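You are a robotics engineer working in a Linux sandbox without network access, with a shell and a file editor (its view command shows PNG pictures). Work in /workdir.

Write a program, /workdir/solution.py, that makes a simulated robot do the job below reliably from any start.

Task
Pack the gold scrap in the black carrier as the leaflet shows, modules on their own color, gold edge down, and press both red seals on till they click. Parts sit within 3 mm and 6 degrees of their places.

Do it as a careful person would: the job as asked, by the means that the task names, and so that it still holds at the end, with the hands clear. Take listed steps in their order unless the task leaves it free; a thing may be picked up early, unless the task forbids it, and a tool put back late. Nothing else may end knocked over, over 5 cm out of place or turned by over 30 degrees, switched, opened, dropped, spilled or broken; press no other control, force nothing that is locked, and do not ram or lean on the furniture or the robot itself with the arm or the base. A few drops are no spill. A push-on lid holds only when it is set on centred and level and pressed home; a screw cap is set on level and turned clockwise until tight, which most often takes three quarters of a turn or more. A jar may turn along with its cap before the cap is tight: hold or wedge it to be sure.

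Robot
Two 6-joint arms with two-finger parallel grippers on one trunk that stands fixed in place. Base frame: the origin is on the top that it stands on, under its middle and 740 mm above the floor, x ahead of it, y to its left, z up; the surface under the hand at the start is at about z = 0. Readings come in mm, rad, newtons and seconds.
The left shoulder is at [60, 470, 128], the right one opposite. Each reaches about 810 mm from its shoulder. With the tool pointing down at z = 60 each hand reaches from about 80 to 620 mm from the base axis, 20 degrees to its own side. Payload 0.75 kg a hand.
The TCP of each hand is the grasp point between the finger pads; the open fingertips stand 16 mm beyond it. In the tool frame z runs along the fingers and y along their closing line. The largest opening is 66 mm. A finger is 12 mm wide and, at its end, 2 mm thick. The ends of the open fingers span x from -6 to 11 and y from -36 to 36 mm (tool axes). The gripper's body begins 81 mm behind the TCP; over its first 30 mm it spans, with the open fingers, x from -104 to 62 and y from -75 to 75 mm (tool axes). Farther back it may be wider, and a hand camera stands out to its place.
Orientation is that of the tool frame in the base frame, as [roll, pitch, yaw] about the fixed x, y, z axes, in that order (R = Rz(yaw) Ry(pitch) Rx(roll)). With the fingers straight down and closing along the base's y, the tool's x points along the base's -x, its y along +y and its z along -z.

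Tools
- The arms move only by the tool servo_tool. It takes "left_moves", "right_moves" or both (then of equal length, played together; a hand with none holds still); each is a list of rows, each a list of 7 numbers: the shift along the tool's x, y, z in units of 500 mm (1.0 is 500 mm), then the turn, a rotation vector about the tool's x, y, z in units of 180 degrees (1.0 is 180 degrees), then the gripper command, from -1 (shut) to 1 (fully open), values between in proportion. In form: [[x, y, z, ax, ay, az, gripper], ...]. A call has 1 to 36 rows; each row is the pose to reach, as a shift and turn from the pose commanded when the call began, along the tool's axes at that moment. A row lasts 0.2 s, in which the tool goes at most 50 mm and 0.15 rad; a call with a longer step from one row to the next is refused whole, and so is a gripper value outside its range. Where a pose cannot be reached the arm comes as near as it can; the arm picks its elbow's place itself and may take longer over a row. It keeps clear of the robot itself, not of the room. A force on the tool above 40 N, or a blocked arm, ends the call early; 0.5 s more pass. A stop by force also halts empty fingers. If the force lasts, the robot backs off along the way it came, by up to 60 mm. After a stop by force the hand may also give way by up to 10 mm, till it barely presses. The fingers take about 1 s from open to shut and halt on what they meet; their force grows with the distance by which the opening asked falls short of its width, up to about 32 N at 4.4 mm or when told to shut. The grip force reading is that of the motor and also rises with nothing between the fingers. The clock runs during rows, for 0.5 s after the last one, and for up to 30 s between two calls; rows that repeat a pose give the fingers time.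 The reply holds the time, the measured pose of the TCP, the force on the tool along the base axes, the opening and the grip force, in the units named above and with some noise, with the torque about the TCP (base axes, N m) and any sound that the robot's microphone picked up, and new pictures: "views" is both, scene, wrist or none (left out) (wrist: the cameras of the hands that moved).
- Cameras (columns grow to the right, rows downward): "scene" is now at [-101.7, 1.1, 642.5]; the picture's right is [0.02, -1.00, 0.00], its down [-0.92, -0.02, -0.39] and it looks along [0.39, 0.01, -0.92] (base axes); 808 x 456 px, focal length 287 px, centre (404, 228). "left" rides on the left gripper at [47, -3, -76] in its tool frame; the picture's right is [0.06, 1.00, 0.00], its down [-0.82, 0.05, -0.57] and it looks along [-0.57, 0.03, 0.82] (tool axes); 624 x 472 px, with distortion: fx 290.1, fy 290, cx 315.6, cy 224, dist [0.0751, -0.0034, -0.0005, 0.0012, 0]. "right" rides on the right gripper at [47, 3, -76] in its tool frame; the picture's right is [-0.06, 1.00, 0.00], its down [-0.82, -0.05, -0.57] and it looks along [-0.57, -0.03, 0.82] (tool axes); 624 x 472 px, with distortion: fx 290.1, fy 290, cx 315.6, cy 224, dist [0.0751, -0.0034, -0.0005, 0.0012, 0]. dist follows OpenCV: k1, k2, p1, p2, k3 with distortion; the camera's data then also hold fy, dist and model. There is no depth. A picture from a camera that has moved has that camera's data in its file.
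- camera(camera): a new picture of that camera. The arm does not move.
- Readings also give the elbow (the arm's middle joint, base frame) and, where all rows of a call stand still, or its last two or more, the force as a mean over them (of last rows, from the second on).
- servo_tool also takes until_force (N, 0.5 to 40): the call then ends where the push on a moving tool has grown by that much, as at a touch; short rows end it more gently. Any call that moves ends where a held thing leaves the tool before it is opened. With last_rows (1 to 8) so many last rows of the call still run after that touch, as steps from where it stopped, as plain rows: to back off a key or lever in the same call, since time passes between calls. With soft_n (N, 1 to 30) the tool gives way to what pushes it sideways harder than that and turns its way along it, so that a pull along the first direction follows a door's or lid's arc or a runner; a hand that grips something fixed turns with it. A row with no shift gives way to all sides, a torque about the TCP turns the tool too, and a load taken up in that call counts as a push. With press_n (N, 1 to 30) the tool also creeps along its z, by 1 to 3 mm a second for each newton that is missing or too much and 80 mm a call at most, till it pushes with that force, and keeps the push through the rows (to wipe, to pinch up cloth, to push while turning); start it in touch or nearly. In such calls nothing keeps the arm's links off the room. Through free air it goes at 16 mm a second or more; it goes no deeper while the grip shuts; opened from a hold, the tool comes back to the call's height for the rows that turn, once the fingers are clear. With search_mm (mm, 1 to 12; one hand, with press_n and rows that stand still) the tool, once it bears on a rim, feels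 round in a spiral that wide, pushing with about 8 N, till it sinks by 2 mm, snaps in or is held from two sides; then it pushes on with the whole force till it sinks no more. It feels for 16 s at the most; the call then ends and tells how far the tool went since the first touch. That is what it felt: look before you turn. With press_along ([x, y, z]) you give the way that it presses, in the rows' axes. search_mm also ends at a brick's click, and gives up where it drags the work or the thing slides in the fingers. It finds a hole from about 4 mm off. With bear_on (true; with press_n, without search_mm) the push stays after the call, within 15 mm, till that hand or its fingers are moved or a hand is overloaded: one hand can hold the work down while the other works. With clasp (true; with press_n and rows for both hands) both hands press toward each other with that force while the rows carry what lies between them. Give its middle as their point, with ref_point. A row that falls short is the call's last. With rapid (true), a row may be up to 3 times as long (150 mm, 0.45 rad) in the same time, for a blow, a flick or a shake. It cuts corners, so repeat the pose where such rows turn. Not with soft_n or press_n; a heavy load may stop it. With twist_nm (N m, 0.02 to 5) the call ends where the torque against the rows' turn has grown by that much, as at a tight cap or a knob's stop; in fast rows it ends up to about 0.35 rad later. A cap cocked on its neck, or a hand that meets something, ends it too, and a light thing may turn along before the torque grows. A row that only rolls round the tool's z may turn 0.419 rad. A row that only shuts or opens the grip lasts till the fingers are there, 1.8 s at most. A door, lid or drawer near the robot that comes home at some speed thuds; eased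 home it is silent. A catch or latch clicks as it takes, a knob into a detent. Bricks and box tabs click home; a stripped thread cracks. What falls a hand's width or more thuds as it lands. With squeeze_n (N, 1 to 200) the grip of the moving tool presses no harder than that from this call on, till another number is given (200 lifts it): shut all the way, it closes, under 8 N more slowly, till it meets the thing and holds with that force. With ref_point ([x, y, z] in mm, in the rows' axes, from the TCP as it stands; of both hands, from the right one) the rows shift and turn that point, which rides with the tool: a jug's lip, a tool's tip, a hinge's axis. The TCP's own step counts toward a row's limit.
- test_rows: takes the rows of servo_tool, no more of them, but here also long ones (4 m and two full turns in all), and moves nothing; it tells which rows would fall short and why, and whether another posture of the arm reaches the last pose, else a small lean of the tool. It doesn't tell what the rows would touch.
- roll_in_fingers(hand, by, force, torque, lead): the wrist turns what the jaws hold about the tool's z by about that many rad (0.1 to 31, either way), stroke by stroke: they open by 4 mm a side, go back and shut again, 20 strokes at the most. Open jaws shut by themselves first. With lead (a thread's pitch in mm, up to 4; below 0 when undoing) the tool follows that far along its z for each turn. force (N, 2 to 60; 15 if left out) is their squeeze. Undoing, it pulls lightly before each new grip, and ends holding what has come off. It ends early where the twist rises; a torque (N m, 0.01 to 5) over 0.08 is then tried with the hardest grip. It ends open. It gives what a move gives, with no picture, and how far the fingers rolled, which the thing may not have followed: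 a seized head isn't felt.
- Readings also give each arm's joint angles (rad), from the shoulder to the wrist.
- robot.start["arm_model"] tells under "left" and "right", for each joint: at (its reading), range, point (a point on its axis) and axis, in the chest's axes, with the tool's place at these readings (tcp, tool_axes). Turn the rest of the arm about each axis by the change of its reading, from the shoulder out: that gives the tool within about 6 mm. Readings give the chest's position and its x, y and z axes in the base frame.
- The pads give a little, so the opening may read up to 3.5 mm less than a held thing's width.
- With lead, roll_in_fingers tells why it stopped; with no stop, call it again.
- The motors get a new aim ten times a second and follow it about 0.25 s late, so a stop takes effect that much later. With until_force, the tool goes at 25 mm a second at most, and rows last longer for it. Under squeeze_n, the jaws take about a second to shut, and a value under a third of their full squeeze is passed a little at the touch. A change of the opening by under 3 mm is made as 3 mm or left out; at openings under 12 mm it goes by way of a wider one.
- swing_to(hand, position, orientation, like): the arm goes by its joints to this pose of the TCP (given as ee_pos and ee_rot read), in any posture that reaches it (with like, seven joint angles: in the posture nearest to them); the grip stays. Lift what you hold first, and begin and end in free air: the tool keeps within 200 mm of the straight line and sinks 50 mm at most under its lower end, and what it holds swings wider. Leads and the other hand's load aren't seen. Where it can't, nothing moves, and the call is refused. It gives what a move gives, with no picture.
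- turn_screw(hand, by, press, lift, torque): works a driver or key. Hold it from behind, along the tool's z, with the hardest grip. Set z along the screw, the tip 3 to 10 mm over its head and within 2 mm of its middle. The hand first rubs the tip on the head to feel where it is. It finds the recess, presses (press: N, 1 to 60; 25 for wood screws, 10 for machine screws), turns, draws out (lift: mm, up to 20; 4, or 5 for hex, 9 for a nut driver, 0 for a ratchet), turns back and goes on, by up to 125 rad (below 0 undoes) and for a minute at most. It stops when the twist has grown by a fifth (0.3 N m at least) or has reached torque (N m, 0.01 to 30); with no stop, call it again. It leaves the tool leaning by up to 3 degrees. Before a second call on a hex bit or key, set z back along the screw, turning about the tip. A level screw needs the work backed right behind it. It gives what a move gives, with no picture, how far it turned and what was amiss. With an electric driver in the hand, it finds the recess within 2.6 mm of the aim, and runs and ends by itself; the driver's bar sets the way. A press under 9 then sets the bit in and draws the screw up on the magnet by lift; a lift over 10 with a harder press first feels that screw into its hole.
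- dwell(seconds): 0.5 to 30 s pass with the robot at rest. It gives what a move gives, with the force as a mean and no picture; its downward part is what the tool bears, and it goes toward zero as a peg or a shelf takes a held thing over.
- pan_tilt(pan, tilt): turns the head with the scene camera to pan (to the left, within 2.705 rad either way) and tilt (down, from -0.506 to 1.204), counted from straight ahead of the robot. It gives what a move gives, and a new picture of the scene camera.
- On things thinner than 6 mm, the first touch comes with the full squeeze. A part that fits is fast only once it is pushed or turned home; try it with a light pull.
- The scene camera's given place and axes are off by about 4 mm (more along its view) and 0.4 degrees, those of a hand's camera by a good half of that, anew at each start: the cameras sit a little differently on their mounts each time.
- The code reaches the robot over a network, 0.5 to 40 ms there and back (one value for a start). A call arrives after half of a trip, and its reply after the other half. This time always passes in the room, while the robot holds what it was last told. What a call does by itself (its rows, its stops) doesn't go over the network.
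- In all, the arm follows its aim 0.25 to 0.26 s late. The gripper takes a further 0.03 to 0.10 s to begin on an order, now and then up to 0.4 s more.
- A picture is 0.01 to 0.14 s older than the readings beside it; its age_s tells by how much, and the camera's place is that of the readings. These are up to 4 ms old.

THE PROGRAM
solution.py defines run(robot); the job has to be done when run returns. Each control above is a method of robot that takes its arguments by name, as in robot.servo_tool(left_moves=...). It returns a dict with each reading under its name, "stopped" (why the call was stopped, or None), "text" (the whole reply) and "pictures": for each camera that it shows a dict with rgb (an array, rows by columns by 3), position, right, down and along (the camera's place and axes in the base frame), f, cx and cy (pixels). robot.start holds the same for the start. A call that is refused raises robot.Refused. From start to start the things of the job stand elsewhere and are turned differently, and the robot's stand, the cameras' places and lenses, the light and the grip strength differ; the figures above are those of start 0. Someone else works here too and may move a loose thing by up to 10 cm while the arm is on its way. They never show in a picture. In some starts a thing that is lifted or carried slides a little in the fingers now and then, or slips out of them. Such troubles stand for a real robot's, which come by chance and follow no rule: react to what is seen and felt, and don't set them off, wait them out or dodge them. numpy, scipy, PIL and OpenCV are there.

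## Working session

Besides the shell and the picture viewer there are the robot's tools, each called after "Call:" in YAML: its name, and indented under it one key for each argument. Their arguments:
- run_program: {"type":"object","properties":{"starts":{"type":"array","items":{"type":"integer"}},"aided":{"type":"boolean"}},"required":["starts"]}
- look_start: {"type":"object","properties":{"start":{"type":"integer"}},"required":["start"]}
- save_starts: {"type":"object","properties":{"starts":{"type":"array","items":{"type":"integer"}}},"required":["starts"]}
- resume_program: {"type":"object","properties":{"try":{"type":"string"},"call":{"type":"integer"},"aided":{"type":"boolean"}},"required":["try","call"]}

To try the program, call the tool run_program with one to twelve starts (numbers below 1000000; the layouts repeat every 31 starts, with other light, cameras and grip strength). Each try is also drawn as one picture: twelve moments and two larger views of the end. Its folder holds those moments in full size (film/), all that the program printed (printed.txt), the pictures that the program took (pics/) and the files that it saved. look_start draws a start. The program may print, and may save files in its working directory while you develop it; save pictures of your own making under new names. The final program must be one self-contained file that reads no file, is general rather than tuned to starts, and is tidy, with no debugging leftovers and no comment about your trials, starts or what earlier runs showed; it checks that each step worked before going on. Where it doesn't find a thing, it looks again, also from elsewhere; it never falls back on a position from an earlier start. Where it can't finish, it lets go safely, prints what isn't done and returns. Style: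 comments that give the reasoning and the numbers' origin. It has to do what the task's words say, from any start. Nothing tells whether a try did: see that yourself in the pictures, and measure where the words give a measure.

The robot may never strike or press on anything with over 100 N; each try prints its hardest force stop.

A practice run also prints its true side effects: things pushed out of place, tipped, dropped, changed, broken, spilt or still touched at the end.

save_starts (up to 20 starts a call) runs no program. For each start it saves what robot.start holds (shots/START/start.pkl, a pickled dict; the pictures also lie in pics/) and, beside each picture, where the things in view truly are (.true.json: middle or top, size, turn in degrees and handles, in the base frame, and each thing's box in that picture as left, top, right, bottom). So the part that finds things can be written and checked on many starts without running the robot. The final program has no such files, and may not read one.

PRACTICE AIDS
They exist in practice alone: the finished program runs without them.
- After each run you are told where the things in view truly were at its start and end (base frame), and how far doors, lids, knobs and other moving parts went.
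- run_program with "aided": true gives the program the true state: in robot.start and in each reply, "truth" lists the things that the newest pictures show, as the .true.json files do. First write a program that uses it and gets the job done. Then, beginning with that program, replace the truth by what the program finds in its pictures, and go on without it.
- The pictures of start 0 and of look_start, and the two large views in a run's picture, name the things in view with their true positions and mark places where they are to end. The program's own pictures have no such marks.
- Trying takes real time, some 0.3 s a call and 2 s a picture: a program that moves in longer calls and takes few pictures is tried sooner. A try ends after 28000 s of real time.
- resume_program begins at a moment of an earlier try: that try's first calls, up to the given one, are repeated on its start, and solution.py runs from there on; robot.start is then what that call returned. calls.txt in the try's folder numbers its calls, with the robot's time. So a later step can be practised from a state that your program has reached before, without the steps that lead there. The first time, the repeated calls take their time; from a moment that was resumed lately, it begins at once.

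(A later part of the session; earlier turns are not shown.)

```bash
cd /workdir; cat src/s7_job.py
```

```text
# ----------------------------------------------------------------------------
# The job
# ----------------------------------------------------------------------------
# The leaflet's steps: what goes where, in the carrier's frame.
STEPS = ([(MODULES[i // 3], shift(x, 0, FLOOR) @ turn(2, np.pi / 2)) for i, x in enumerate(SLOT_X)]
         + [(kind, shift(PAD_X[kind], y, PAD_TOP)) for kind in PAD_X for y in (-PAD_Y, PAD_Y)]
         + [("bar", shift(BAR_X, 0, FLOOR + MODULE_HEIGHT)), ("lid", shift(z=FLOOR))]
         + [("seal", shift(x, 0, SEAL_SEAT)) for x in (-STUD_X, STUD_X)])
# How far above its seat each kind first meets the carrier.
ENTRY = {"green module": SLOT_TOP - FLOOR, "blue module": SLOT_TOP - FLOOR,
         "large chip": GUIDE_TOP - PAD_TOP, "small chip": GUIDE_TOP - PAD_TOP,
         "bar": POST_TOP - FLOOR - MODULE_HEIGHT, "lid": STUD_TOP - FLOOR, "seal": STUD_TOP - SEAL_SEAT}
# Below this height a part is in its guides, and drops the rest of the way when it is let go.
GUIDED = {kind: (0.75 if kind in MODULES else 0.6) * height for kind, height in ENTRY.items()}
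# A part counts as down when no corner seems higher than this: the cameras tell heights to 1 or 2 mm,
# and a part that has missed its seat rests at its ENTRY.
DOWN_BY = {"green module": 8, "blue module": 8, "large chip": 3, "small chip": 3, "bar": 3.5, "lid": 7, "seal": 6.5}
# A load's pose in the tool frame: the pads fix all but sliding and pivoting between them.
IN_GRIP = np.array([1.5, 0.3, 1.5, 0.006, 0.03, 0.004])
SLID = np.array([4, 0.2, 4, 0.004, 0.02, 0.004])
JOSTLED = np.array([1.5, 1.5, 0, 0, 0, 0.01])               # the carrier is loose and yields to any push
LET_GO = np.array([1.5, 1.5, 2, 0.04, 0.04, 0.03])
# Seals take 5 to about 25 N.  The joints' friction adds to the force, and at 40 N the robot backs off.
SEAL_FORCES = (13, 20, 27)
TRIES = 8


def footprint(thing):
    x, y, z, half_x, half_y, half_z = thing.shape.boxes[0]
    if thing.kind == "seal":
        half_x = half_y = 0
    return np.c_[rectangle(x, y, half_x, half_y), np.full(4, z - half_z)]


def slid(load):
    """The doubt in a load's pose once it has touched something.  A round seal pivots most easily."""
    axis = EYE[1, :3] * (0.35 if load.kind == "seal" else 0.1)
    return np.vstack([np.diag(SLID), np.r_[np.cross(axis, load.local()[:3, 3] - TIP), axis]])


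class Packer:
    def __init__(self, robot):
        self.cell = Cell(robot)
        self.kalman, self.watchers, self.steps = self.cell.kalman, [], list(STEPS)

    # -- exact positioning ----------------------------------------------------
    def home_in(self, arm, target, points, tolerance, observe, away=UP):
        """Approach again and again until these tool points are within tolerance of their place."""
        def miss():
            off = apply(arm.world(), points) - apply(target(), points)
            along = off @ away
            return max(norm(off - np.outer(along, away)).max() / tolerance, abs(along).max() / 2.5)

        first = shift(*(7 * away)) @ target()       # the first may miss by 6 mm any way
        arm.approach(first, away)
        arm.learn(first, 1.0)
        observe()
        for attempt in range(14):
            arm.approach(target(), away)
            arm.learn(target(), 0.6 if attempt < 2 else 0.4)
            if attempt and norm(gap(arm.world(), target())[:3]) > 10:
                break                   # something is in the way
            allowed = 1 + max(0, attempt - 3) / 8
            if miss() < allowed:        # the readings alone show when to go round again
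                observe()
                if miss() < 1.2 * allowed:
                    return
        raise Trouble(f"the {arm.side} hand does not settle where it should")

    def sight(self, arm, thing):
        doubt = slid(thing) if isinstance(thing.parent, Arm) else STANDING if thing.kind in MODULES else PUSHED
        if not self.cell.track(self.cell.look(arm), thing, doubt, 0.3 if thing.kind in MODULES else 0.5):
            thing.lost = not isinstance(thing.parent, Arm)
            raise Trouble(f"the {thing.kind} is not where it was")

    def check_grip(self, arm):
        thing = arm.held
        if arm.width < max(1.2, arm.grasp.width - 5):               # the pads give by up to 3.5 mm
            thing.put(thing.world(), PROPPED)
            thing.lost, arm.held = True, None
            raise Trouble(f"the {thing.kind} has slipped out")

    def check_load(self, arm, view):
        """See how the load sits in the fingers now."""
        self.check_grip(arm)
        self.kalman.loosen(arm.held.block, slid(arm.held) / 20)
        self.cell.track(view, arm.held, slid(arm.held), 0.35)
        arm.grasp.T = inv(arm.held.local())

    def check_own_load(self, arm):
        self.check_grip(arm)
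        if not arm.grasp.on_rim:
            self.check_load(arm, self.cell.look(arm))

    # -- taking and leaving ---------------------------------------------------
    def take(self, arm, thing, grasp, away):
        """From a first look at a distance to closed fingers."""
        def target(height):
            return shift(*(height * away)) @ thing.world() @ grasp.T

        arm.opening = OPEN
        self.cell.make_room(arm, target(0))
        self.cell.travel(arm, target(HOVER))
        self.sight(arm, thing)
        arm.grip(grasp.opening)
        tips = TIP + np.array([[0, -1, 0], [0, 1, 0]]) * grasp.opening / 2
        self.home_in(arm, lambda: target(6), tips, 1.8, lambda: None, away)
        # A module that lies flat is caught only by fingertips that slide along its support.
        arm.follow(arm.glide(target(6), target(-2 if thing.kind in MODULES and not grasp.on_rim else 0)))
        arm.grip(0)
        if not max(1.2, grasp.width - 5) < arm.width < grasp.width + 3:
            arm.grip(grasp.opening)
            arm.back_off(away, HOVER)
            thing.lost = thing.parent is None
            raise Trouble(f"the fingers missed the {thing.kind}")
        # Closing centres the thing and squares it to the pads; the rest stays as it was.
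        in_hand = gap(inv(arm.world()) @ thing.world(), inv(grasp.T))
        thing.put(nudged(inv(grasp.T), in_hand * [1, 0, 1, 0, 1, 0]), IN_GRIP, arm)
        arm.held, arm.grasp = thing, grasp

    def pick(self, arm, thing, grasp):
        T = thing.world()
        closing = (T @ grasp.T)[:3, 1]
        self.take(arm, thing, grasp, unit(UP - closing * closing[2]))   # as upright as the pads' gap allows
        thing.taken_from = T
        arm.back_off(UP, HOVER)
        self.check_own_load(arm)

    def release(self, arm):
        if not self.cell.clicked:
            arm.follow([arm.q])         # stop pressing first, or the hand would jump as it opens
        thing, T = arm.held, arm.held.world()
        arm.grip(arm.grasp.opening)
        arm.held = None
        thing.put(T, LET_GO)
        arm.back_off(UP, HOVER)
        arm.grip(OPEN)

    def set_down(self, arm, spot):
        """Leave the load on a free spot of the table."""
        thing = arm.held
        self.cell.make_room(arm, spot @ inv(thing.local()))
        self.cell.travel(arm, raised(spot @ inv(thing.local()), HOVER))
        self.check_own_load(arm)
        T = spot @ inv(thing.local())
        self.home_in(arm, lambda: raised(T, 6), apply(thing.local(), footprint(thing)), 3, lambda: None)
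        arm.follow(arm.glide(raised(T, 6), raised(T, -1)))
        self.release(arm)
        thing.put(spot, RESTING)
        self.sight(arm, thing)

    def hand_over(self, giver, meeting, grasp):
        thing, taker, given = giver.held, self.cell.other(giver), giver.grasp
        self.cell.park(taker)
        self.cell.travel(giver, meeting @ inv(thing.local()))
        self.check_own_load(giver)
        self.take(taker, thing, grasp, -(thing.world() @ grasp.T)[:3, 2])
        giver.held = None
        giver.grip(given.opening)
        giver.back_off(-giver.world()[:3, 2], HOVER)
        giver.opening = OPEN
        self.cell.park(giver)
        self.check_own_load(taker)

    # -- seating --------------------------------------------------------------
    def post_watcher(self, arm, goal):
        """Bring the other hand's camera to where it sees the load at its goal from the side."""
        thing, other = arm.held, self.cell.other(arm)
        points = apply(goal, thing.shape.boxes[-2:, :3] if thing.kind == "lid" else thing.shape.boxes[:1, :3])
        self.watchers = []
        if thing.kind in (*CHIP_HALF, "seal"):      # their own hand's camera sees these best
            return
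        for point in sorted(points, key=lambda point: norm(point - other.shoulder)):      # the lid: one of its tabs
            def cost(camera):
                ray = camera[:3, 3] - point
                facing = abs(unit(ray) @ goal[:3, 1]) if thing.kind in MODULES else 1
                return norm(ray) / 100 + 6 * (1 - facing) if facing > 0.55 else np.inf

            found = self.cell.viewpoint(point, (220, 270, 320, 370), [other], cost,
                                        arm.work_space(goal @ inv(thing.local())))
            if found and self.cell.way(*found)[0] >= 0:
                other.opening = OPEN
                self.cell.travel(*found)
                self.watchers = [other]
                return

    def watch_carrier(self, eyes):
        """Pictures from these hands, in which the carrier must be where it was."""
        views = [self.cell.look(eye) for eye in eyes]
        seen = [self.cell.track(view, self.cell.carrier, PUSHED, 0.6) for view in views]
        if False in seen and True not in seen:
            self.cell.carrier.lost = True
            raise Trouble("the carrier is not where it was")
        return views

    def observe(self, arm):
        """Refine the carrier and the arm's load with both cameras."""
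        eyes = self.watchers + [arm]
        self.check_grip(arm)
        for eye, view in zip(eyes, self.watch_carrier(eyes)):
            if eye is not arm or not arm.grasp.on_rim:
                self.check_load(arm, view)

    def misfit(self, thing, seat):
        """How far each corner of the thing is from its place."""
        return apply(thing.world(), footprint(thing)) - apply(self.cell.carrier.world() @ seat, footprint(thing))

    def way_in(self, arm, seat):
        """The load's poses, in the carrier's frame, from just above its seat to a light push on it."""
        depth = ENTRY[arm.held.kind]
        if arm.held.kind not in MODULES:
            return [raised(seat, depth + 4), raised(seat, 3 if arm.held.kind == "seal" else -1)]
        # The slot's end walls have no lead-in and leave about 1 mm of play.  So the module dips by
        # 4 degrees, its lower corner goes in 3 mm short of the wall, and a slant brings that corner
        # against the wall before the other one, 9 mm higher, goes in.
        end = np.sign(arm.grasp.T[0, 3])
        dipped = shift(end * MODULE_HALF) @ turn(1, end * 4 * DEG) @ shift(-end * MODULE_HALF)
        return [seat @ shift(end * (0.45 * sunk - 2.2), 0, depth - sunk) @ dipped for sunk in (-4, 10)] + [raised(seat, -4)]

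    def lower(self, arm, seat):
        """Bring the load down into its seat.

        The hand scatters by about 1 mm, as much as the seats' play, and its joints' slack swallows any
        small correction.  So a load that lands on a rim is lifted and brought down anew.
        """
        thing, carrier, way = arm.held, self.cell.carrier, self.way_in(arm, seat)

        def tool(T):
            return carrier.world() @ T @ inv(thing.local())

        self.cell.make_room(arm, tool(seat))
        self.cell.travel(arm, raised(tool(way[0]), 42))
        self.post_watcher(arm, carrier.world() @ seat)
        self.observe(arm)
        away = carrier.world()[:3, :3] @ unit(gap(way[0], way[1])[:3])
        fickle = thing.kind in (*MODULES, "seal")       # these pivot in the fingers when they miss
        self.home_in(arm, lambda: tool(way[0]), apply(thing.local(), footprint(thing)), 1.1 if fickle else 1.5,
                     lambda: self.observe(arm), away)

        def descend(a, b, anew):
            down = arm.glide(tool(a), tool(b))
            if anew:
                arm.approach(tool(a), away, down)
            else:
                arm.follow(down)
            self.kalman.loosen(carrier.block, JOSTLED)
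            self.observe(arm)
            heights = self.misfit(thing, seat)[:, 2]
            height = heights.max() if b is way[-1] else heights.min()
            return height < GUIDED[thing.kind] or thing.kind == "seal" and self.cell.clicked

        for attempt in range(1 if fickle else 12):
            if all(descend(a, b, attempt > 0) for a, b in zip(way, way[1:])):
                return
            miss = gap(carrier.world() @ seat, thing.world()) * [1, 1, 0, 0, 0, 1]
            if not fickle:
                arm.learn(nudged(thing.world(), miss) @ inv(thing.local()), 0.5)
            arm.back_off(UP, 30)
        raise Trouble(f"the {thing.kind} does not go down into its place")

    def press(self, arm):
        """Press on a seal, no harder than it takes to make it click."""
        for force in SEAL_FORCES:
            if not self.cell.clicked:
                arm.press_down(force)

    def insert(self, arm, seat):
        thing = arm.held
        self.lower(arm, seat)
        if thing.kind == "seal":
            self.press(arm)
        self.release(arm)
        if thing.kind == "seal":
            arm.swing(arm.aim)          # pressing has shifted the robot's aim by an unknown amount
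        self.kalman.loosen(self.cell.carrier.block, JOSTLED)
        thing.put(seat, LET_GO, self.cell.carrier)
        self.verify(thing, seat, self.watch_carrier(self.watchers + [arm]))

    def press_home(self, seal):
        """Press a seal that sits on its stud, but has not clicked, with shut fingertips."""
        _, arm, grasp = min(Planner(self.cell, seal).holds, key=lambda hold: hold[0], default=(None,) * 3)
        if not arm:
            raise Trouble("no hand gets at the seal")

        def above():    # the tips 7 mm over its top
            return raised(seal.world() @ grasp.T, SEAL_HEIGHT)

        arm.opening = OPEN
        self.cell.make_room(arm, above())
        self.cell.travel(arm, raised(above(), 45))
        self.sight(arm, seal)
        arm.grip(0)
        self.home_in(arm, above, TIP[None], 1.5, lambda: None)
        self.press(arm)
        if not self.cell.clicked:
            arm.press_down(30)          # the most that the robot offers
        arm.follow([arm.q])
        arm.back_off(UP, HOVER)
        arm.swing(arm.aim)
        if not self.cell.clicked:
            raise Trouble("the seal has not clicked")

    def in_place(self, thing, seat):
        """Whether the thing, as last seen, is down in this seat.  A module's length is hard to read, but its slot fixes it."""
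        def fits(copy):
            off = self.misfit(thing, copy)
            aside = abs(off[:, :2] @ (self.cell.carrier.world() @ copy)[:2, :2]).max(0)
            return off[:, 2].max() < DOWN_BY[thing.kind] and (aside < ((20, 6) if thing.kind in MODULES else 5)).all()

        return not (thing.lost or isinstance(thing.parent, Arm)) and any(map(fits, turned_copies(thing.kind, seat)))

    def verify(self, thing, seat, views):
        """Tell from these pictures, or else from a new one, whether a part is down in its seat.

        Pulling at a part that sits right would do harm, so the fit is not let loose: the seated pose
        is weighed only against those with one end or both caught on the seat's rim.
        """
        cell, height = self.cell, ENTRY[thing.kind]
        tip, lean = np.arcsin(height / 2 / thing.shape.boxes[0, 3]), min(0.1, 3 / thing.shape.extent)
        doubt = np.array([1.5, 1.5, 2.5, lean, lean, 0.03])

        def support(T):
            thing.put(T, doubt, cell.carrier)
            fits = [Fit(self.kalman, view, thing, cell.things) for view in views]
            return sum(fit.evidence - fit.surprise / 10 for fit in fits) + 0.5 * (T is seat)

        perched = [raised(seat, height)] + [raised(seat, height / 2) @ turn(1, side * tip) for side in (-1, 1)]
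        for last in (False, True):
            thing.put(max([seat] + perched, key=support), doubt, cell.carrier)
            seen = any([cell.track(view, thing, None, 0.35) for view in views])
            if seen and self.in_place(thing, seat):
                thing.put(seat, LET_GO / 2, cell.carrier)
                return
            if not last:
                views = [cell.look_at(thing.centre(), 190 + thing.shape.extent / 2, unlike=[view.world() for view in views])]
                cell.track(views[0], cell.carrier, PUSHED, 0.6)
        thing.lost = not seen
        raise Trouble(f"the {thing.kind} does not sit right")

    # -- the steps ------------------------------------------------------------
    def fetch(self, thing, seat):
        """Get the thing into a hand that can seat it, if need be by way of the other hand or the table."""
        for _ in range(4):
            planner = Planner(self.cell, thing)
            goals = turned_copies(thing.kind, self.cell.carrier.world() @ seat)
            plan = direct = planner.direct(planner.holds, goals)
            passing = thing.kind in MODULES or not any(grasp.places for _, _, grasp in planner.holds)
            if not direct or direct[0] > 7:     # awkward: a stretched arm, a steep lean or a tight squeeze
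                detour = planner.handover(goals) if passing else planner.relay(goals)
                if detour and (not direct or detour[0] + 5 < direct[0]):
                    plan = detour
            if not plan:
                thing.lost = not isinstance(thing.parent, Arm)      # a new look may place it better
                break
            _, arm, grasp, *place = plan
            if not arm.held:
                self.pick(arm, thing, grasp)
            if plan is direct:
                return
            (self.hand_over if passing else self.set_down)(arm, *place)
        raise Trouble(f"no hand can bring the {thing.kind} to its place")

    def pack(self, thing, seat):
        cell = self.cell
        for lost in (t for t in (cell.carrier, thing) if t.lost):
            cell.find(lost, lost.centre())
        if self.in_place(thing, seat) or thing.kind == "seal" and cell.clicked:
            seat = min(turned_copies(thing.kind, seat), key=lambda copy: norm(gap(cell.carrier.world() @ copy, thing.world())[3:]))
            thing.put(seat, LET_GO, cell.carrier)
        else:
            self.fetch(thing, seat)
            arm, planner = thing.parent, Planner(cell, thing)

            def cost(copy):
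                T = cell.carrier.world() @ copy
                return reach_cost(arm, T @ arm.grasp.T) + planner.crowding(arm, T, arm.grasp)

            self.insert(arm, min(turned_copies(thing.kind, seat), key=cost))
        if thing.kind == "seal" and not cell.clicked:
            self.press_home(thing)
        thing.packed = True

    def regroup(self):
        """After a trouble: note what has been lost and get the hands clear of the things."""
        for arm in self.cell.arms:
            arm.lead = -SAG
            with contextlib.suppress(Trouble):
                if arm.world()[2, 3] < 75:
                    arm.back_off(UP, 50)
            try:
                if arm.held:
                    self.check_grip(arm)
            except Trouble as trouble:
                print(trouble)

    def persist(self, step, *arguments):
        for remaining in reversed(range(TRIES)):
            try:
                return step(*arguments)
            except Trouble as trouble:
                print(trouble)
                self.regroup()
                if not remaining:
                    raise

    def work(self):
        cell = self.cell
        for arm in cell.arms:
            arm.swing(arm.park_pose())
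            arm.parked = True
        self.persist(cell.survey_table)
        for arm in cell.arms:
            self.persist(cell.calibrate, arm)
        self.persist(cell.survey_rack)
        self.persist(cell.survey_chips)
        while self.steps:
            kind, seat = self.steps[0]
            goal = (cell.carrier.world() @ seat)[:3, 3]
            thing = min((t for t in cell.all(kind) if not t.packed), key=lambda t: (t.lost, norm(t.centre() - goal)))
            cell.clicked = False
            self.persist(self.pack, thing, seat)
            self.steps.pop(0)

    def lay_down(self, arm):
        """Get rid of a load: back where it came from, else upright on the table, else just as it hangs."""
        thing, planner = arm.held, Planner(self.cell, arm.held)
        hanging = pose((DOWN @ thing.local())[:3, :3])
        hanging = shift(*-apply(hanging, thing.shape.boxes[0, :3])) @ hanging
        hanging = raised(hanging, -apply(hanging, thing.shape.surface())[:, 2].min())
        options = [(0, thing.taken_from)] + [(cost, spot @ turn(2, half) @ lie) for spot in planner.free_spots()[:30]
                                             for cost, lie in ((10, EYE), (20, hanging)) for half in (0, np.pi)]
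        best = cheapest(options, lambda T: reach_cost(arm, T @ arm.grasp.T) + planner.crowding(arm, T, arm.grasp))
        if best:
            self.set_down(arm, best[1])

    def finish(self):
        """Lay down whatever is still held and take the hands away."""
        for arm in self.cell.arms:
            with contextlib.suppress(Trouble):
                if arm.held:
                    self.lay_down(arm)
        for arm in self.cell.arms:
            with contextlib.suppress(Trouble):
                self.cell.park(arm)


def run(robot):
    packer = Packer(robot)
    with contextlib.suppress(Trouble):      # each trouble has been printed as it came
        packer.work()
    packer.finish()
    print("Not done: " + ", ".join(kind for kind, _ in packer.steps) if packer.steps else "Packed and sealed.")
```

```bash
cd /workdir; cat dev/debug.py dev/drop.py dev/lib.py dev/lg.sh dev/ov.py dev/z1.py dev/m4.py build.sh; ls dev runs | head -150
```

```text
# ============================ development only ===============================
import pickle, time, traceback, os
np.set_printoptions(suppress=True, precision=2, linewidth=220)
_LOG = open('log.txt', 'w'); _D = dict(cell=None, n=0, calls=0, t=0.0, truth=None, depth=0)
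def L(*a): print(f"{_D['t']:6.1f} #{_D['calls']}", *a, file=_LOG, flush=True)
class _Rob:
    def __init__(s, r): s._r = r; s.start = r.start; s.Refused = r.Refused
    def __getattr__(s, name):
        f = getattr(s._r, name)
        def g(**kw):
            try: r = f(**kw)
            except Exception as e: L('   !!', name, 'refused', e); raise
            _D['calls'] += 1; _D['t'] = r.get('time', _D['t'])
            if r.get('pictures'): _D['truth'] = r.get('truth'); _D['pic'] = list(r['pictures'].values())[0]
            odd = [l for l in r['text'].split('\n') if l and not l.startswith(('left_', 'right_', 'chest', 'head', 'time', 'truth', 'left joints allow', 'right joints allow', 'stops so far', 'stopped in'))]
            if name not in ('camera', 'pan_tilt') and (odd or r['stopped']): L('   !!', name, r['stopped'], odd)
            return r
        return g
class _P(pickle.Pickler):
    def persistent_id(s, o):
        if isinstance(o, _Rob) or getattr(o, '__name__', '') == 'call': return 'robot'
        if isinstance(o, Shape): return 'shape ' + next((k for k, v in SHAPES.items() if v is o), '')
        if isinstance(o, type) and o.__module__ == __name__: return 'class ' + o.__name__
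def _name(t): return f"{t.kind}{[u for u in _D['cell'].things if u.kind == t.kind].index(t) if t in _D['cell'].things else '?'}"
def _fmt(T):
    return f"{T[:3, 3].round(1)} yaw {np.degrees(np.arctan2(T[1, 0], T[0, 0])):.1f} tilt {np.degrees(np.arccos(np.clip(T[2, 2], -1, 1))):.1f}"
_NM = {'carrier': 'shipping carrier', 'green module': 'memory module', 'blue module': 'memory module', 'large chip': 'large ceramic chip', 'small chip': 'small ceramic chip', 'bar': 'keeper bar', 'lid': 'carrier lid', 'seal': 'press seal'}
_H = {'carrier': 26, 'green module': 15, 'blue module': 15, 'large chip': 4, 'small chip': 4, 'bar': 7.8, 'lid': 37, 'seal': 8.3}
def _truth(t):
    tr = _D['truth']
    if not tr or t.kind not in _NM: return ''
    tr = [o for o in (tr if isinstance(tr, list) else tr['things']) if o['name'] == _NM[t.kind]]
    if not tr: return ''
    c = apply(t.world(), [0, 0, _H[t.kind]]); o = min(tr, key=lambda o: norm(c - o['centre']))
    return f"ERR {(c - o['centre']).round(1)} true yaw {o['yaw']} tilt {o['tilt']}"
def _overlay(view, extra=()):
    im = (255 * (view.rgb[:, :, ::-1] / 255.) ** 0.65).astype('uint8').copy(); ts = _D['cell'].things + [t for t in extra if t not in _D['cell'].things]
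    for t in ts:
        rows, uv, n = view.outline(t.shape, inv(view.world()) @ t.world(), [(inv(view.world()) @ o.world(), o.shape.boxes) for o in ts + view.hands if o is not t])
        for u in uv: im[int(round(u[1])), int(round(u[0]))] = (0, 255, 255)
    cv2.imwrite(f"ov{view.n:03d}.jpg", im, [cv2.IMWRITE_JPEG_QUALITY, 93])
def _wrap(cls, name, before=None, after=None):
    f = getattr(cls, name)
    def g(s, *a, **k):
        if before: before(s, *a, **k)
        r = f(s, *a, **k)
        if after: after(r, s, *a, **k)
        return r
    setattr(cls, name, g)
def _snap(view, cell, arm=None, **k):
    _D['n'] += 1; view.n = _D['n']; side = arm.side if isinstance(arm, Arm) else 'scene'
    keep = [a.reply for a in cell.arms]
    for a in cell.arms: a.reply = None
    pic = dict(_D['pic']); pic['rgb'] = cv2.imencode('.png', pic['rgb'])[1]
    with open(f"st{view.n:03d}.pkl", 'wb') as f: _P(f).dump(dict(cell=cell, side=side, pic=pic, truth=_D['truth'], call=_D['calls']))
    for a, r in zip(cell.arms, keep): a.reply = r
    L(f"  look {view.n} {side}"); _overlay(view)
_wrap(Cell, 'look', after=_snap); _wrap(Cell, 'overview', after=_snap)
_wrap(Cell, '__init__', before=lambda s, r: _D.update(cell=s))
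_FITS = []
_wrap(Fit, '__init__', after=lambda r, s, *a, **k: _FITS.append(f"{s.hits}/{s.expected}e{s.evidence:.1f}s{getattr(s, 'surprise', 0):.1f}"))
def _tr(r, cell, view, t, *a, **k):
    L(f"   {'ok  ' if r else 'FAIL'} {_name(t)} {' '.join(_FITS[-4:])} {_fmt(t.world())}", f"nudge {cell.kalman.x[t.block] * [1, 1, 1, 57.3, 57.3, 57.3]}" if isinstance(t.parent, Arm) else '', _truth(t)); _overlay(view, [t])
for n in ('track', 'detect'): _wrap(Cell, n, before=lambda *a, **k: _FITS.clear(), after=_tr)
def _ap(r, arm, T, *a, **k): L(f"  approach {arm.side[0]} miss {gap(arm.world(), T) * [1, 1, 1, 1e3, 1e3, 1e3]} lead {(arm.lead * 1e3).round(0)} q2 {arm.q[2]:.2f}")
_wrap(Arm, 'learn', before=lambda s, *a: _ap(None, s, *a))
_wrap(Arm, 'approach', before=lambda s, T, away, on=(): L('  approach-try') if len(on) else None)
_wrap(Arm, 'grip', after=lambda r, arm, o: L(f"  grip {arm.side[0]} {o:.0f} -> {arm.width} F {arm.reply[arm.side + '_grasp_force']}"))
def _mf(r, s, t, seat):
    arm = t.parent if isinstance(t.parent, Arm) else None
    if not arm and (norm(r.mean(0)) > 25 or _D.get('mf') == (_D['calls'], tuple(r.mean(0).round(1))) or abs(r[:, :2]).max() > 25): return
    _D['mf'] = (_D['calls'], tuple(r.mean(0).round(1)))
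    L(f"  misfit {r.mean(0).round(1)} z {r[:, 2].round(1)}", f"F {arm.reply[arm.side + '_force']} w {arm.width} aim-q {gap(arm.aim, forward(arm.shoulder, arm.q + arm.lead))[:3].round(1)}" if arm else '')
_wrap(Packer, 'misfit', after=_mf)
if hasattr(Packer, 'report'): _wrap(Packer, 'report', before=lambda s, t, seat, seen: s.misfit(t, seat))
def _arg(a):
    if isinstance(a, Arm): return a.side
    if isinstance(a, Thing): return _name(a)
    if isinstance(a, Grasp): return f"G({apply(a.T, TIP).round(0)} z {a.T[:3, 2]} x {a.T[:3, 0]})"
    if isinstance(a, np.ndarray) and a.shape == (4, 4): return _fmt(a)
    return str(a)[:60]
for cls, names in ((Packer, 'pack take set_down hand_over insert release verify regroup press_home'), (Cell, 'park find calibrate confirm')):
    for n in names.split():
        if hasattr(cls, n): _wrap(cls, n, before=lambda s, *a, n=n, **k: None if n == 'park' and a[0].parked else L(n.upper() if n == 'pack' else n, *map(_arg, a)))
_wrap(Trouble, '__init__', before=lambda s, *a: L('TROUBLE', *a))
_run = run
def run(robot):
    t0 = time.time()
    try: _run(_Rob(robot))
    except Exception: traceback.print_exc(limit=-4); L(traceback.format_exc())
    L('END real', round(time.time() - t0), 'cpu', round(time.process_time()), [(a.side, (a.kalman.x[a.offsets] * 1e3).round(0), a.kalman.x[a.mount_error]) for a in _D['cell'].arms])
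_wrap(Arm, 'press_down', before=lambda s, f: _D.update(z=s.world()[:3, 3]), after=lambda r, s, f: L('  pressed', s.world()[:3, 3] - _D['z'], s.reply[s.side + '_force'], s.width))
# ---- dev: drop things on purpose, to practise the recovery
_PH = dict(phase=None, plan={}, rng=None)
_CHANCE = {'green module': 0.8, 'blue module': 0.8, 'large chip': 0.3, 'small chip': 0.3, 'bar': 0.4, 'lid': 0.0, 'seal': 0.3}
def _phase(cls, name, phase):
    f = getattr(cls, name)
    def g(s, *a, **k):
        old = _PH['phase']; _PH['phase'] = phase
        try: return f(s, *a, **k)
        finally: _PH['phase'] = old
    setattr(cls, name, g)
_phase(Packer, 'pick', 'lift'); _phase(Cell, 'travel', 'carry'); _phase(Packer, 'home_in', 'hover')
_send = Arm.send
def _dsend(arm, aims, **o):
    t = arm.held
    if _PH['rng'] is None: _PH['rng'] = np.random.default_rng(int(abs(_D['cell'].arms[0].mount[:3, 3].sum() * 1e3 + _D['cell'].robot.start['left_ee_pos'][0] * 1e4)))
    R = _PH['rng']
    if t is not None and id(t) not in _PH['plan']: _PH['plan'][id(t)] = R.choice(['lift', 'carry', 'carry', 'hover']) if R.random() < _CHANCE[t.kind] else None
    if t is None or _PH['plan'][id(t)] != _PH['phase'] or _PH['phase'] is None or len(aims) < 5 or arm.opening > 0: return _send(arm, aims, **o)
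    _PH['plan'][id(t)] = None; k = int(R.integers(2, len(aims))); aims = (list(aims) + [aims[-1]] * 3)[:k + 3]
    steps = [inv(arm.aim) @ T for T in aims]; wide = arm.width + 9
    rows = [[*(D[:3, 3] / 500), *(rotvec(D) / np.pi), -1 if i < k else min(1, 2 * wide / OPEN - 1)] for i, D in enumerate(steps)]
    arm.call("servo_tool", **{arm.side + "_moves": np.array(rows).tolist()}); arm.aim = aims[-1]; arm.parked = False
    _send(arm, [arm.aim] * 1); _send(arm, [arm.aim] * 1)
    L('DROP', _name(t), _PH['phase'], k, _fmt(t.world()), arm.width)
    return 'dropped on purpose'
Arm.send = _dsend
_persist = Packer.persist
def _dpersist(s, step, *a):
    try: return _persist(s, step, *a)
    except Trouble:
        if step.__name__ != 'g' or len(a) != 2: raise
        L('GAVE UP', _name(a[0])); print('GAVE UP', a[0].kind); a[0].packed = True; s.finish()
        if any(x.held for x in s.cell.arms): raise
Packer.persist = _dpersist
"""loads the src parts as one module S, plus truth and drawing helpers"""
import glob,types,json,pickle,sys,time,numpy as np,cv2
sys.path.insert(0,'/workdir/dev')
from vw import *
np.set_printoptions(suppress=True,precision=2,linewidth=200)
S=types.ModuleType('S'); sys.modules['S']=S
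for f in sorted(glob.glob('/workdir/src/s[0-9]*.py')): exec(compile(open(f).read(),f,'exec'),S.__dict__)
NAMES={'shipping carrier':'carrier','memory module':'module','large ceramic chip':'large chip','small ceramic chip':'small chip','keeper bar':'bar','carrier lid':'lid','press seal':'seal','packing leaflet':'leaflet'}
def shot(s):
    return pickle.load(open(f'/workdir/shots/{s}/start.pkl','rb')),json.load(open(f'/workdir/shots/{s}/pics/000_scene.true.json'))['things']
def campose(p):
    return S.pose(S.Rotation.from_matrix(np.array([p['right'],p['down'],p['along']]).T).as_matrix(),p['position'])
def yaw(T): return np.degrees(np.arctan2(T[1,0],T[0,0]))
def overlay(view,things,k=1,g=0.7,col=(0,255,255)):
    im=cv2.resize(gam(np.ascontiguousarray(view.rgb[:,:,::-1]),g),None,fx=k,fy=k,interpolation=cv2.INTER_CUBIC)
    for t in things:
        X=S.inv(view.world())@t.world()
        rows,uv,n=view.outline(t.shape,X,[(S.inv(view.world())@o.world(),o.shape.boxes) for o in things+view.hands if o is not t],masked=t.kind!='fingers')
        for u in uv: cv2.circle(im,tuple(int(round(c)) for c in (u+.5)*k-.5),0 if k<2 else 1,col,-1)
    return im
class _U(pickle.Unpickler):
    def persistent_load(s,p):
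        if p=='robot': return None
        k,n=p.split(' ',1)
        return getattr(S,n) if k=='class' else S.SHAPES.get(n)
def restore(run,n):
    """cell, view (as Cell.look/overview would give it), record"""
    d=_U(open(f'/workdir/runs/{run}'+f'/st{n:03d}.pkl','rb')).load(); c=d['cell']; [setattr(x,'shape',S.gripper_shape(x.width)) for x in c.arms]; p=d['pic']; p['rgb']=cv2.imdecode(p['rgb'],1)
    if d['side']=='scene':
        C=S.camera_pose(p); v=S.View(p,lambda x=None:C@S.nudged(S.EYE,(c.kalman.x if x is None else x)[c.head_error]),c.head_error)
    else:
        a=d['arm']=c.arms[d['side']=='right']
        v=S.View(p,lambda x=None:a.world(x)@a.camera_mount(x),np.r_[a.unknowns(),a.mount_error],[c.other(a)]); v.mask_fingers(a.camera_mount(),max(a.width,0))
    return c,v,d
def fmt(T): return f"{T[:3,3].round(1)} yaw {yaw(T):.1f} tilt {np.degrees(np.arccos(np.clip(T[2,2],-1,1))):.1f}"
#!/bin/sh
# lg.sh run from to : compact log
f=/workdir/runs/$1/log.txt
awk -v a=${2:-0} -v b=${3:-99999} '$1+0>=a && $1+0<=b && $2 ~ /^#/' $f | sed -E 's/^ *([0-9]+)\.[0-9] #[0-9]+ +/\1 /; s/\[ +/[/g; s/ +/ /g; s/\. / /g; s/ \]/]/g; s/ module/M/g; s/ chip/C/g; s/ tilt 0.0//; s/true yaw/ty/; s/-0 /0 /g' | cut -c1-${W:-190}
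"""ov.py run n n n ... [c=cols] [k=scale] : overlays side by side (wrist pictures turned upright)"""
import sys,glob; from vw import *
a=[x for x in sys.argv[2:] if '=' not in x]; o=dict(x.split('=') for x in sys.argv[2:] if '=' in x)
ims=[]
for n in a:
    run,n=n.split(':') if ':' in n else (sys.argv[1],n)
    im=cv2.imread(f'/workdir/runs/{run}'+f'/ov{int(n):03d}.jpg')
    if 'crop' in o: u0,v0,u1,v1=map(int,o['crop'].split(',')); im=im[v0:v1,u0:u1]
    k=float(o.get('k',1)); im=cv2.resize(im,None,fx=k,fy=k,interpolation=cv2.INTER_AREA if k<1 else cv2.INTER_CUBIC)
    cv2.putText(im,n,(4,16),0,.55,(255,255,255),2); ims.append(im)
cv2.imwrite('/workdir/v/a.png',grid(ims,int(o.get('c',min(3,len(ims))))))
"""z1.py run kind n n n: zoom on the last held/packed thing of the kind, raw and overlay"""
from lib import *
a=[x for x in sys.argv[2:] if '=' not in x]; o=dict(x.split('=') for x in sys.argv[2:] if '=' in x)
ims=[]
for n in a:
    c,v,d=restore(sys.argv[1],int(n))
    t=[x.held for x in c.arms if x.held]
    if 'pt' in o: P=S.apply(c.carrier.world(),np.array(eval(o['pt']),float))
    else: P=S.apply(t[0].world(),t[0].shape.boxes[0,:3]) if t else S.apply(c.carrier.world(),[-60,0,20])
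    u=v.project(S.apply(S.inv(v.world()),P)); w,h=int(o.get('w',120)),int(o.get('h',45)); k=float(o.get('k',2.5))
    im=np.ascontiguousarray(v.rgb[:,:,::-1]).astype('uint8') if 'ov' not in o else cv2.imread(f'/workdir/runs/{sys.argv[1]}'+f'/ov{int(n):03d}.jpg')
    im=cv2.getRectSubPix(im,(2*w,2*h),(round(u[0])+.5,round(u[1])+.5))
    if 'ov' not in o: im=np.clip(255*(im/np.percentile(im,97))**0.7,0,255).astype('uint8')
    im=cv2.resize(im,None,fx=k,fy=k,interpolation=cv2.INTER_CUBIC)[::-1,::-1].copy()
    cv2.putText(im,n,(4,16),0,.55,(255,255,255),2); ims.append(im)
cv2.imwrite('/workdir/v/a.png',grid(ims,int(o.get('c',2))))
"""m4.py RUNPREFIX: each drop and what followed"""
import re,sys,glob,pickle
for f in sorted(sum((glob.glob(f'/workdir/runs/{p}*/log.txt') for p in sys.argv[1:]),[]),key=lambda f:int(f.split('start')[1].split('/')[0])):
    print('==',f.split('/')[-2]); cur=None; n=None; prev=''
    def flush():
        if cur: print(' '.join(cur)[:420])
    for l in open(f):
        t=l.split()[0] if l.strip() else ''
        m=re.search(r'look (\d+)',l)
        if m: n=m.group(1)
        if ' DROP ' in l or ('left the tool' in l and '!!' in l):
            flush(); m=re.search(r'DROP (\D+\d) (\w+)',l); name=m.group(1) if m else None; cur=[f"{float(t):.0f} {m.group(1)[:7] if m else 'SLIP'} {m.group(2) if m else ''}:"]
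        elif cur:
            m=re.search(r'PACK (\D+\d)',l)
            if m and name is None: name=m.group(1)
            if m and m.group(1)!=name: cur.append('DONE' if cur[-1]!='GAVEUP' else ''); flush(); cur=None
            elif ' confirm ' in l:
                m=re.search(r'\[([^\]]*)\] yaw (\S+) tilt (\S+).*ERR \[([^\]]*)\] true yaw \S+ tilt (\S+)',prev)
                if m: e=[float(x) for x in m.group(4).split()]; cur.append(f"d{n}(e{sum(x*x for x in e)**.5:.0f} t{float(m.group(3)):.0f}/{m.group(5)})")
            elif 'TROUBLE' in l and not re.search('on purpose|slipped',l):
                k=re.search(r'no hand|not where|nowhere|missed|not go down|force|no free|not sit|settle|leant|clicked|view',l); k=k.group(0).replace(' ','_') if k else '?'
                if cur[-1].startswith(k): cur[-1]+='+'
                else: cur.append(k)
            elif 'GAVE UP' in l: cur.append('GAVEUP')
            elif re.search(r' (hand_over|set_down|insert) ',l): cur.append(l.split()[2][:4].upper())
        prev=l
    flush()
#!/bin/sh
cd /workdir; cat src/s[0-9]*.py > solution.py
[ "$1" = final ] || cat dev/debug.py $1 >> solution.py
python3 -m py_compile solution.py && wc -l solution.py
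dev:
base.py
car.pkl
car1.py
car2.py
car3.py
col.py
debug.py
drop.py
e1.py
e10.py
e11.py
e12.py
e13.py
e14.py
e15.py
e16.py
e2.py
e3.py
e4.py
e5.py
e6.py
e7.py
e8.py
e9.py
ed.py
fing.py
fit0.py
fr.py
fr2.py
fr3.py
fr4.py
fr5.py
geo.py
geo2.py
geo3.py
k1.py
kin.py
leaf.py
lg.sh
lib.py
lib_old.py
m2.py
m3.py
m4.py
mounts.pkl
ov.py
t.py
t1.py
t10.py
t11.py
t12.py
t13.py
t14.py
t15.py
t16.py
t17.py
t18.py
t19.py
t1b.py
t1c.py
t2.py
t20.py
t21.py
t22.py
t23.py
t24.py
t25.py
t26.py
t3.py
t4.py
t5.py
t6.py
t7.py
t8.py
t9.py
vw.py
z1.py

runs:
003_start0
004_start8
005_start3
005_start8
006_start8
007_start8
008_start3
008_start8
009_start21
009_start25
009_start7
010_start0
011_start0
012_start3
012_start8
013_start0
013_start13
014_start0
014_start1
014_start13
014_start4
015_start1
015_start13
015_start21
015_start25
015_start4
015_start8
016_start1
016_start13
016_start21
016_start25
016_start4
016_start8
017_start0
017_start1
017_start13
017_start21
017_start25
017_start4
017_start7
017_start8
018_start0
018_start1
018_start13
018_start21
018_start25
018_start4
018_start7
018_start8
019_start10
019_start11
019_start12
019_start2
019_start3
019_start5
019_start6
019_start9
```

```bash
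cd /workdir; cp -r src src_019; ./build.sh; cat layouts.txt | cut -c1-220 | sed -n 1,4p
```

```text
2023 solution.py
--- 0
   shipping carrier [336.0, 168.0, 52.0] (310,-80,26|-90)
   memory module [4.0, 133.0, 30.0] (285,-435,23|-90) (285,-409,23|-90) (285,-383,23|-90) (285,-357,23|-90) (285,-331,23|-90) (285,-305,23|-90)
   large ceramic chip [49.0, 49.0, 8.0] (430,-415,20|-90) (434,-272,20|-92)
```

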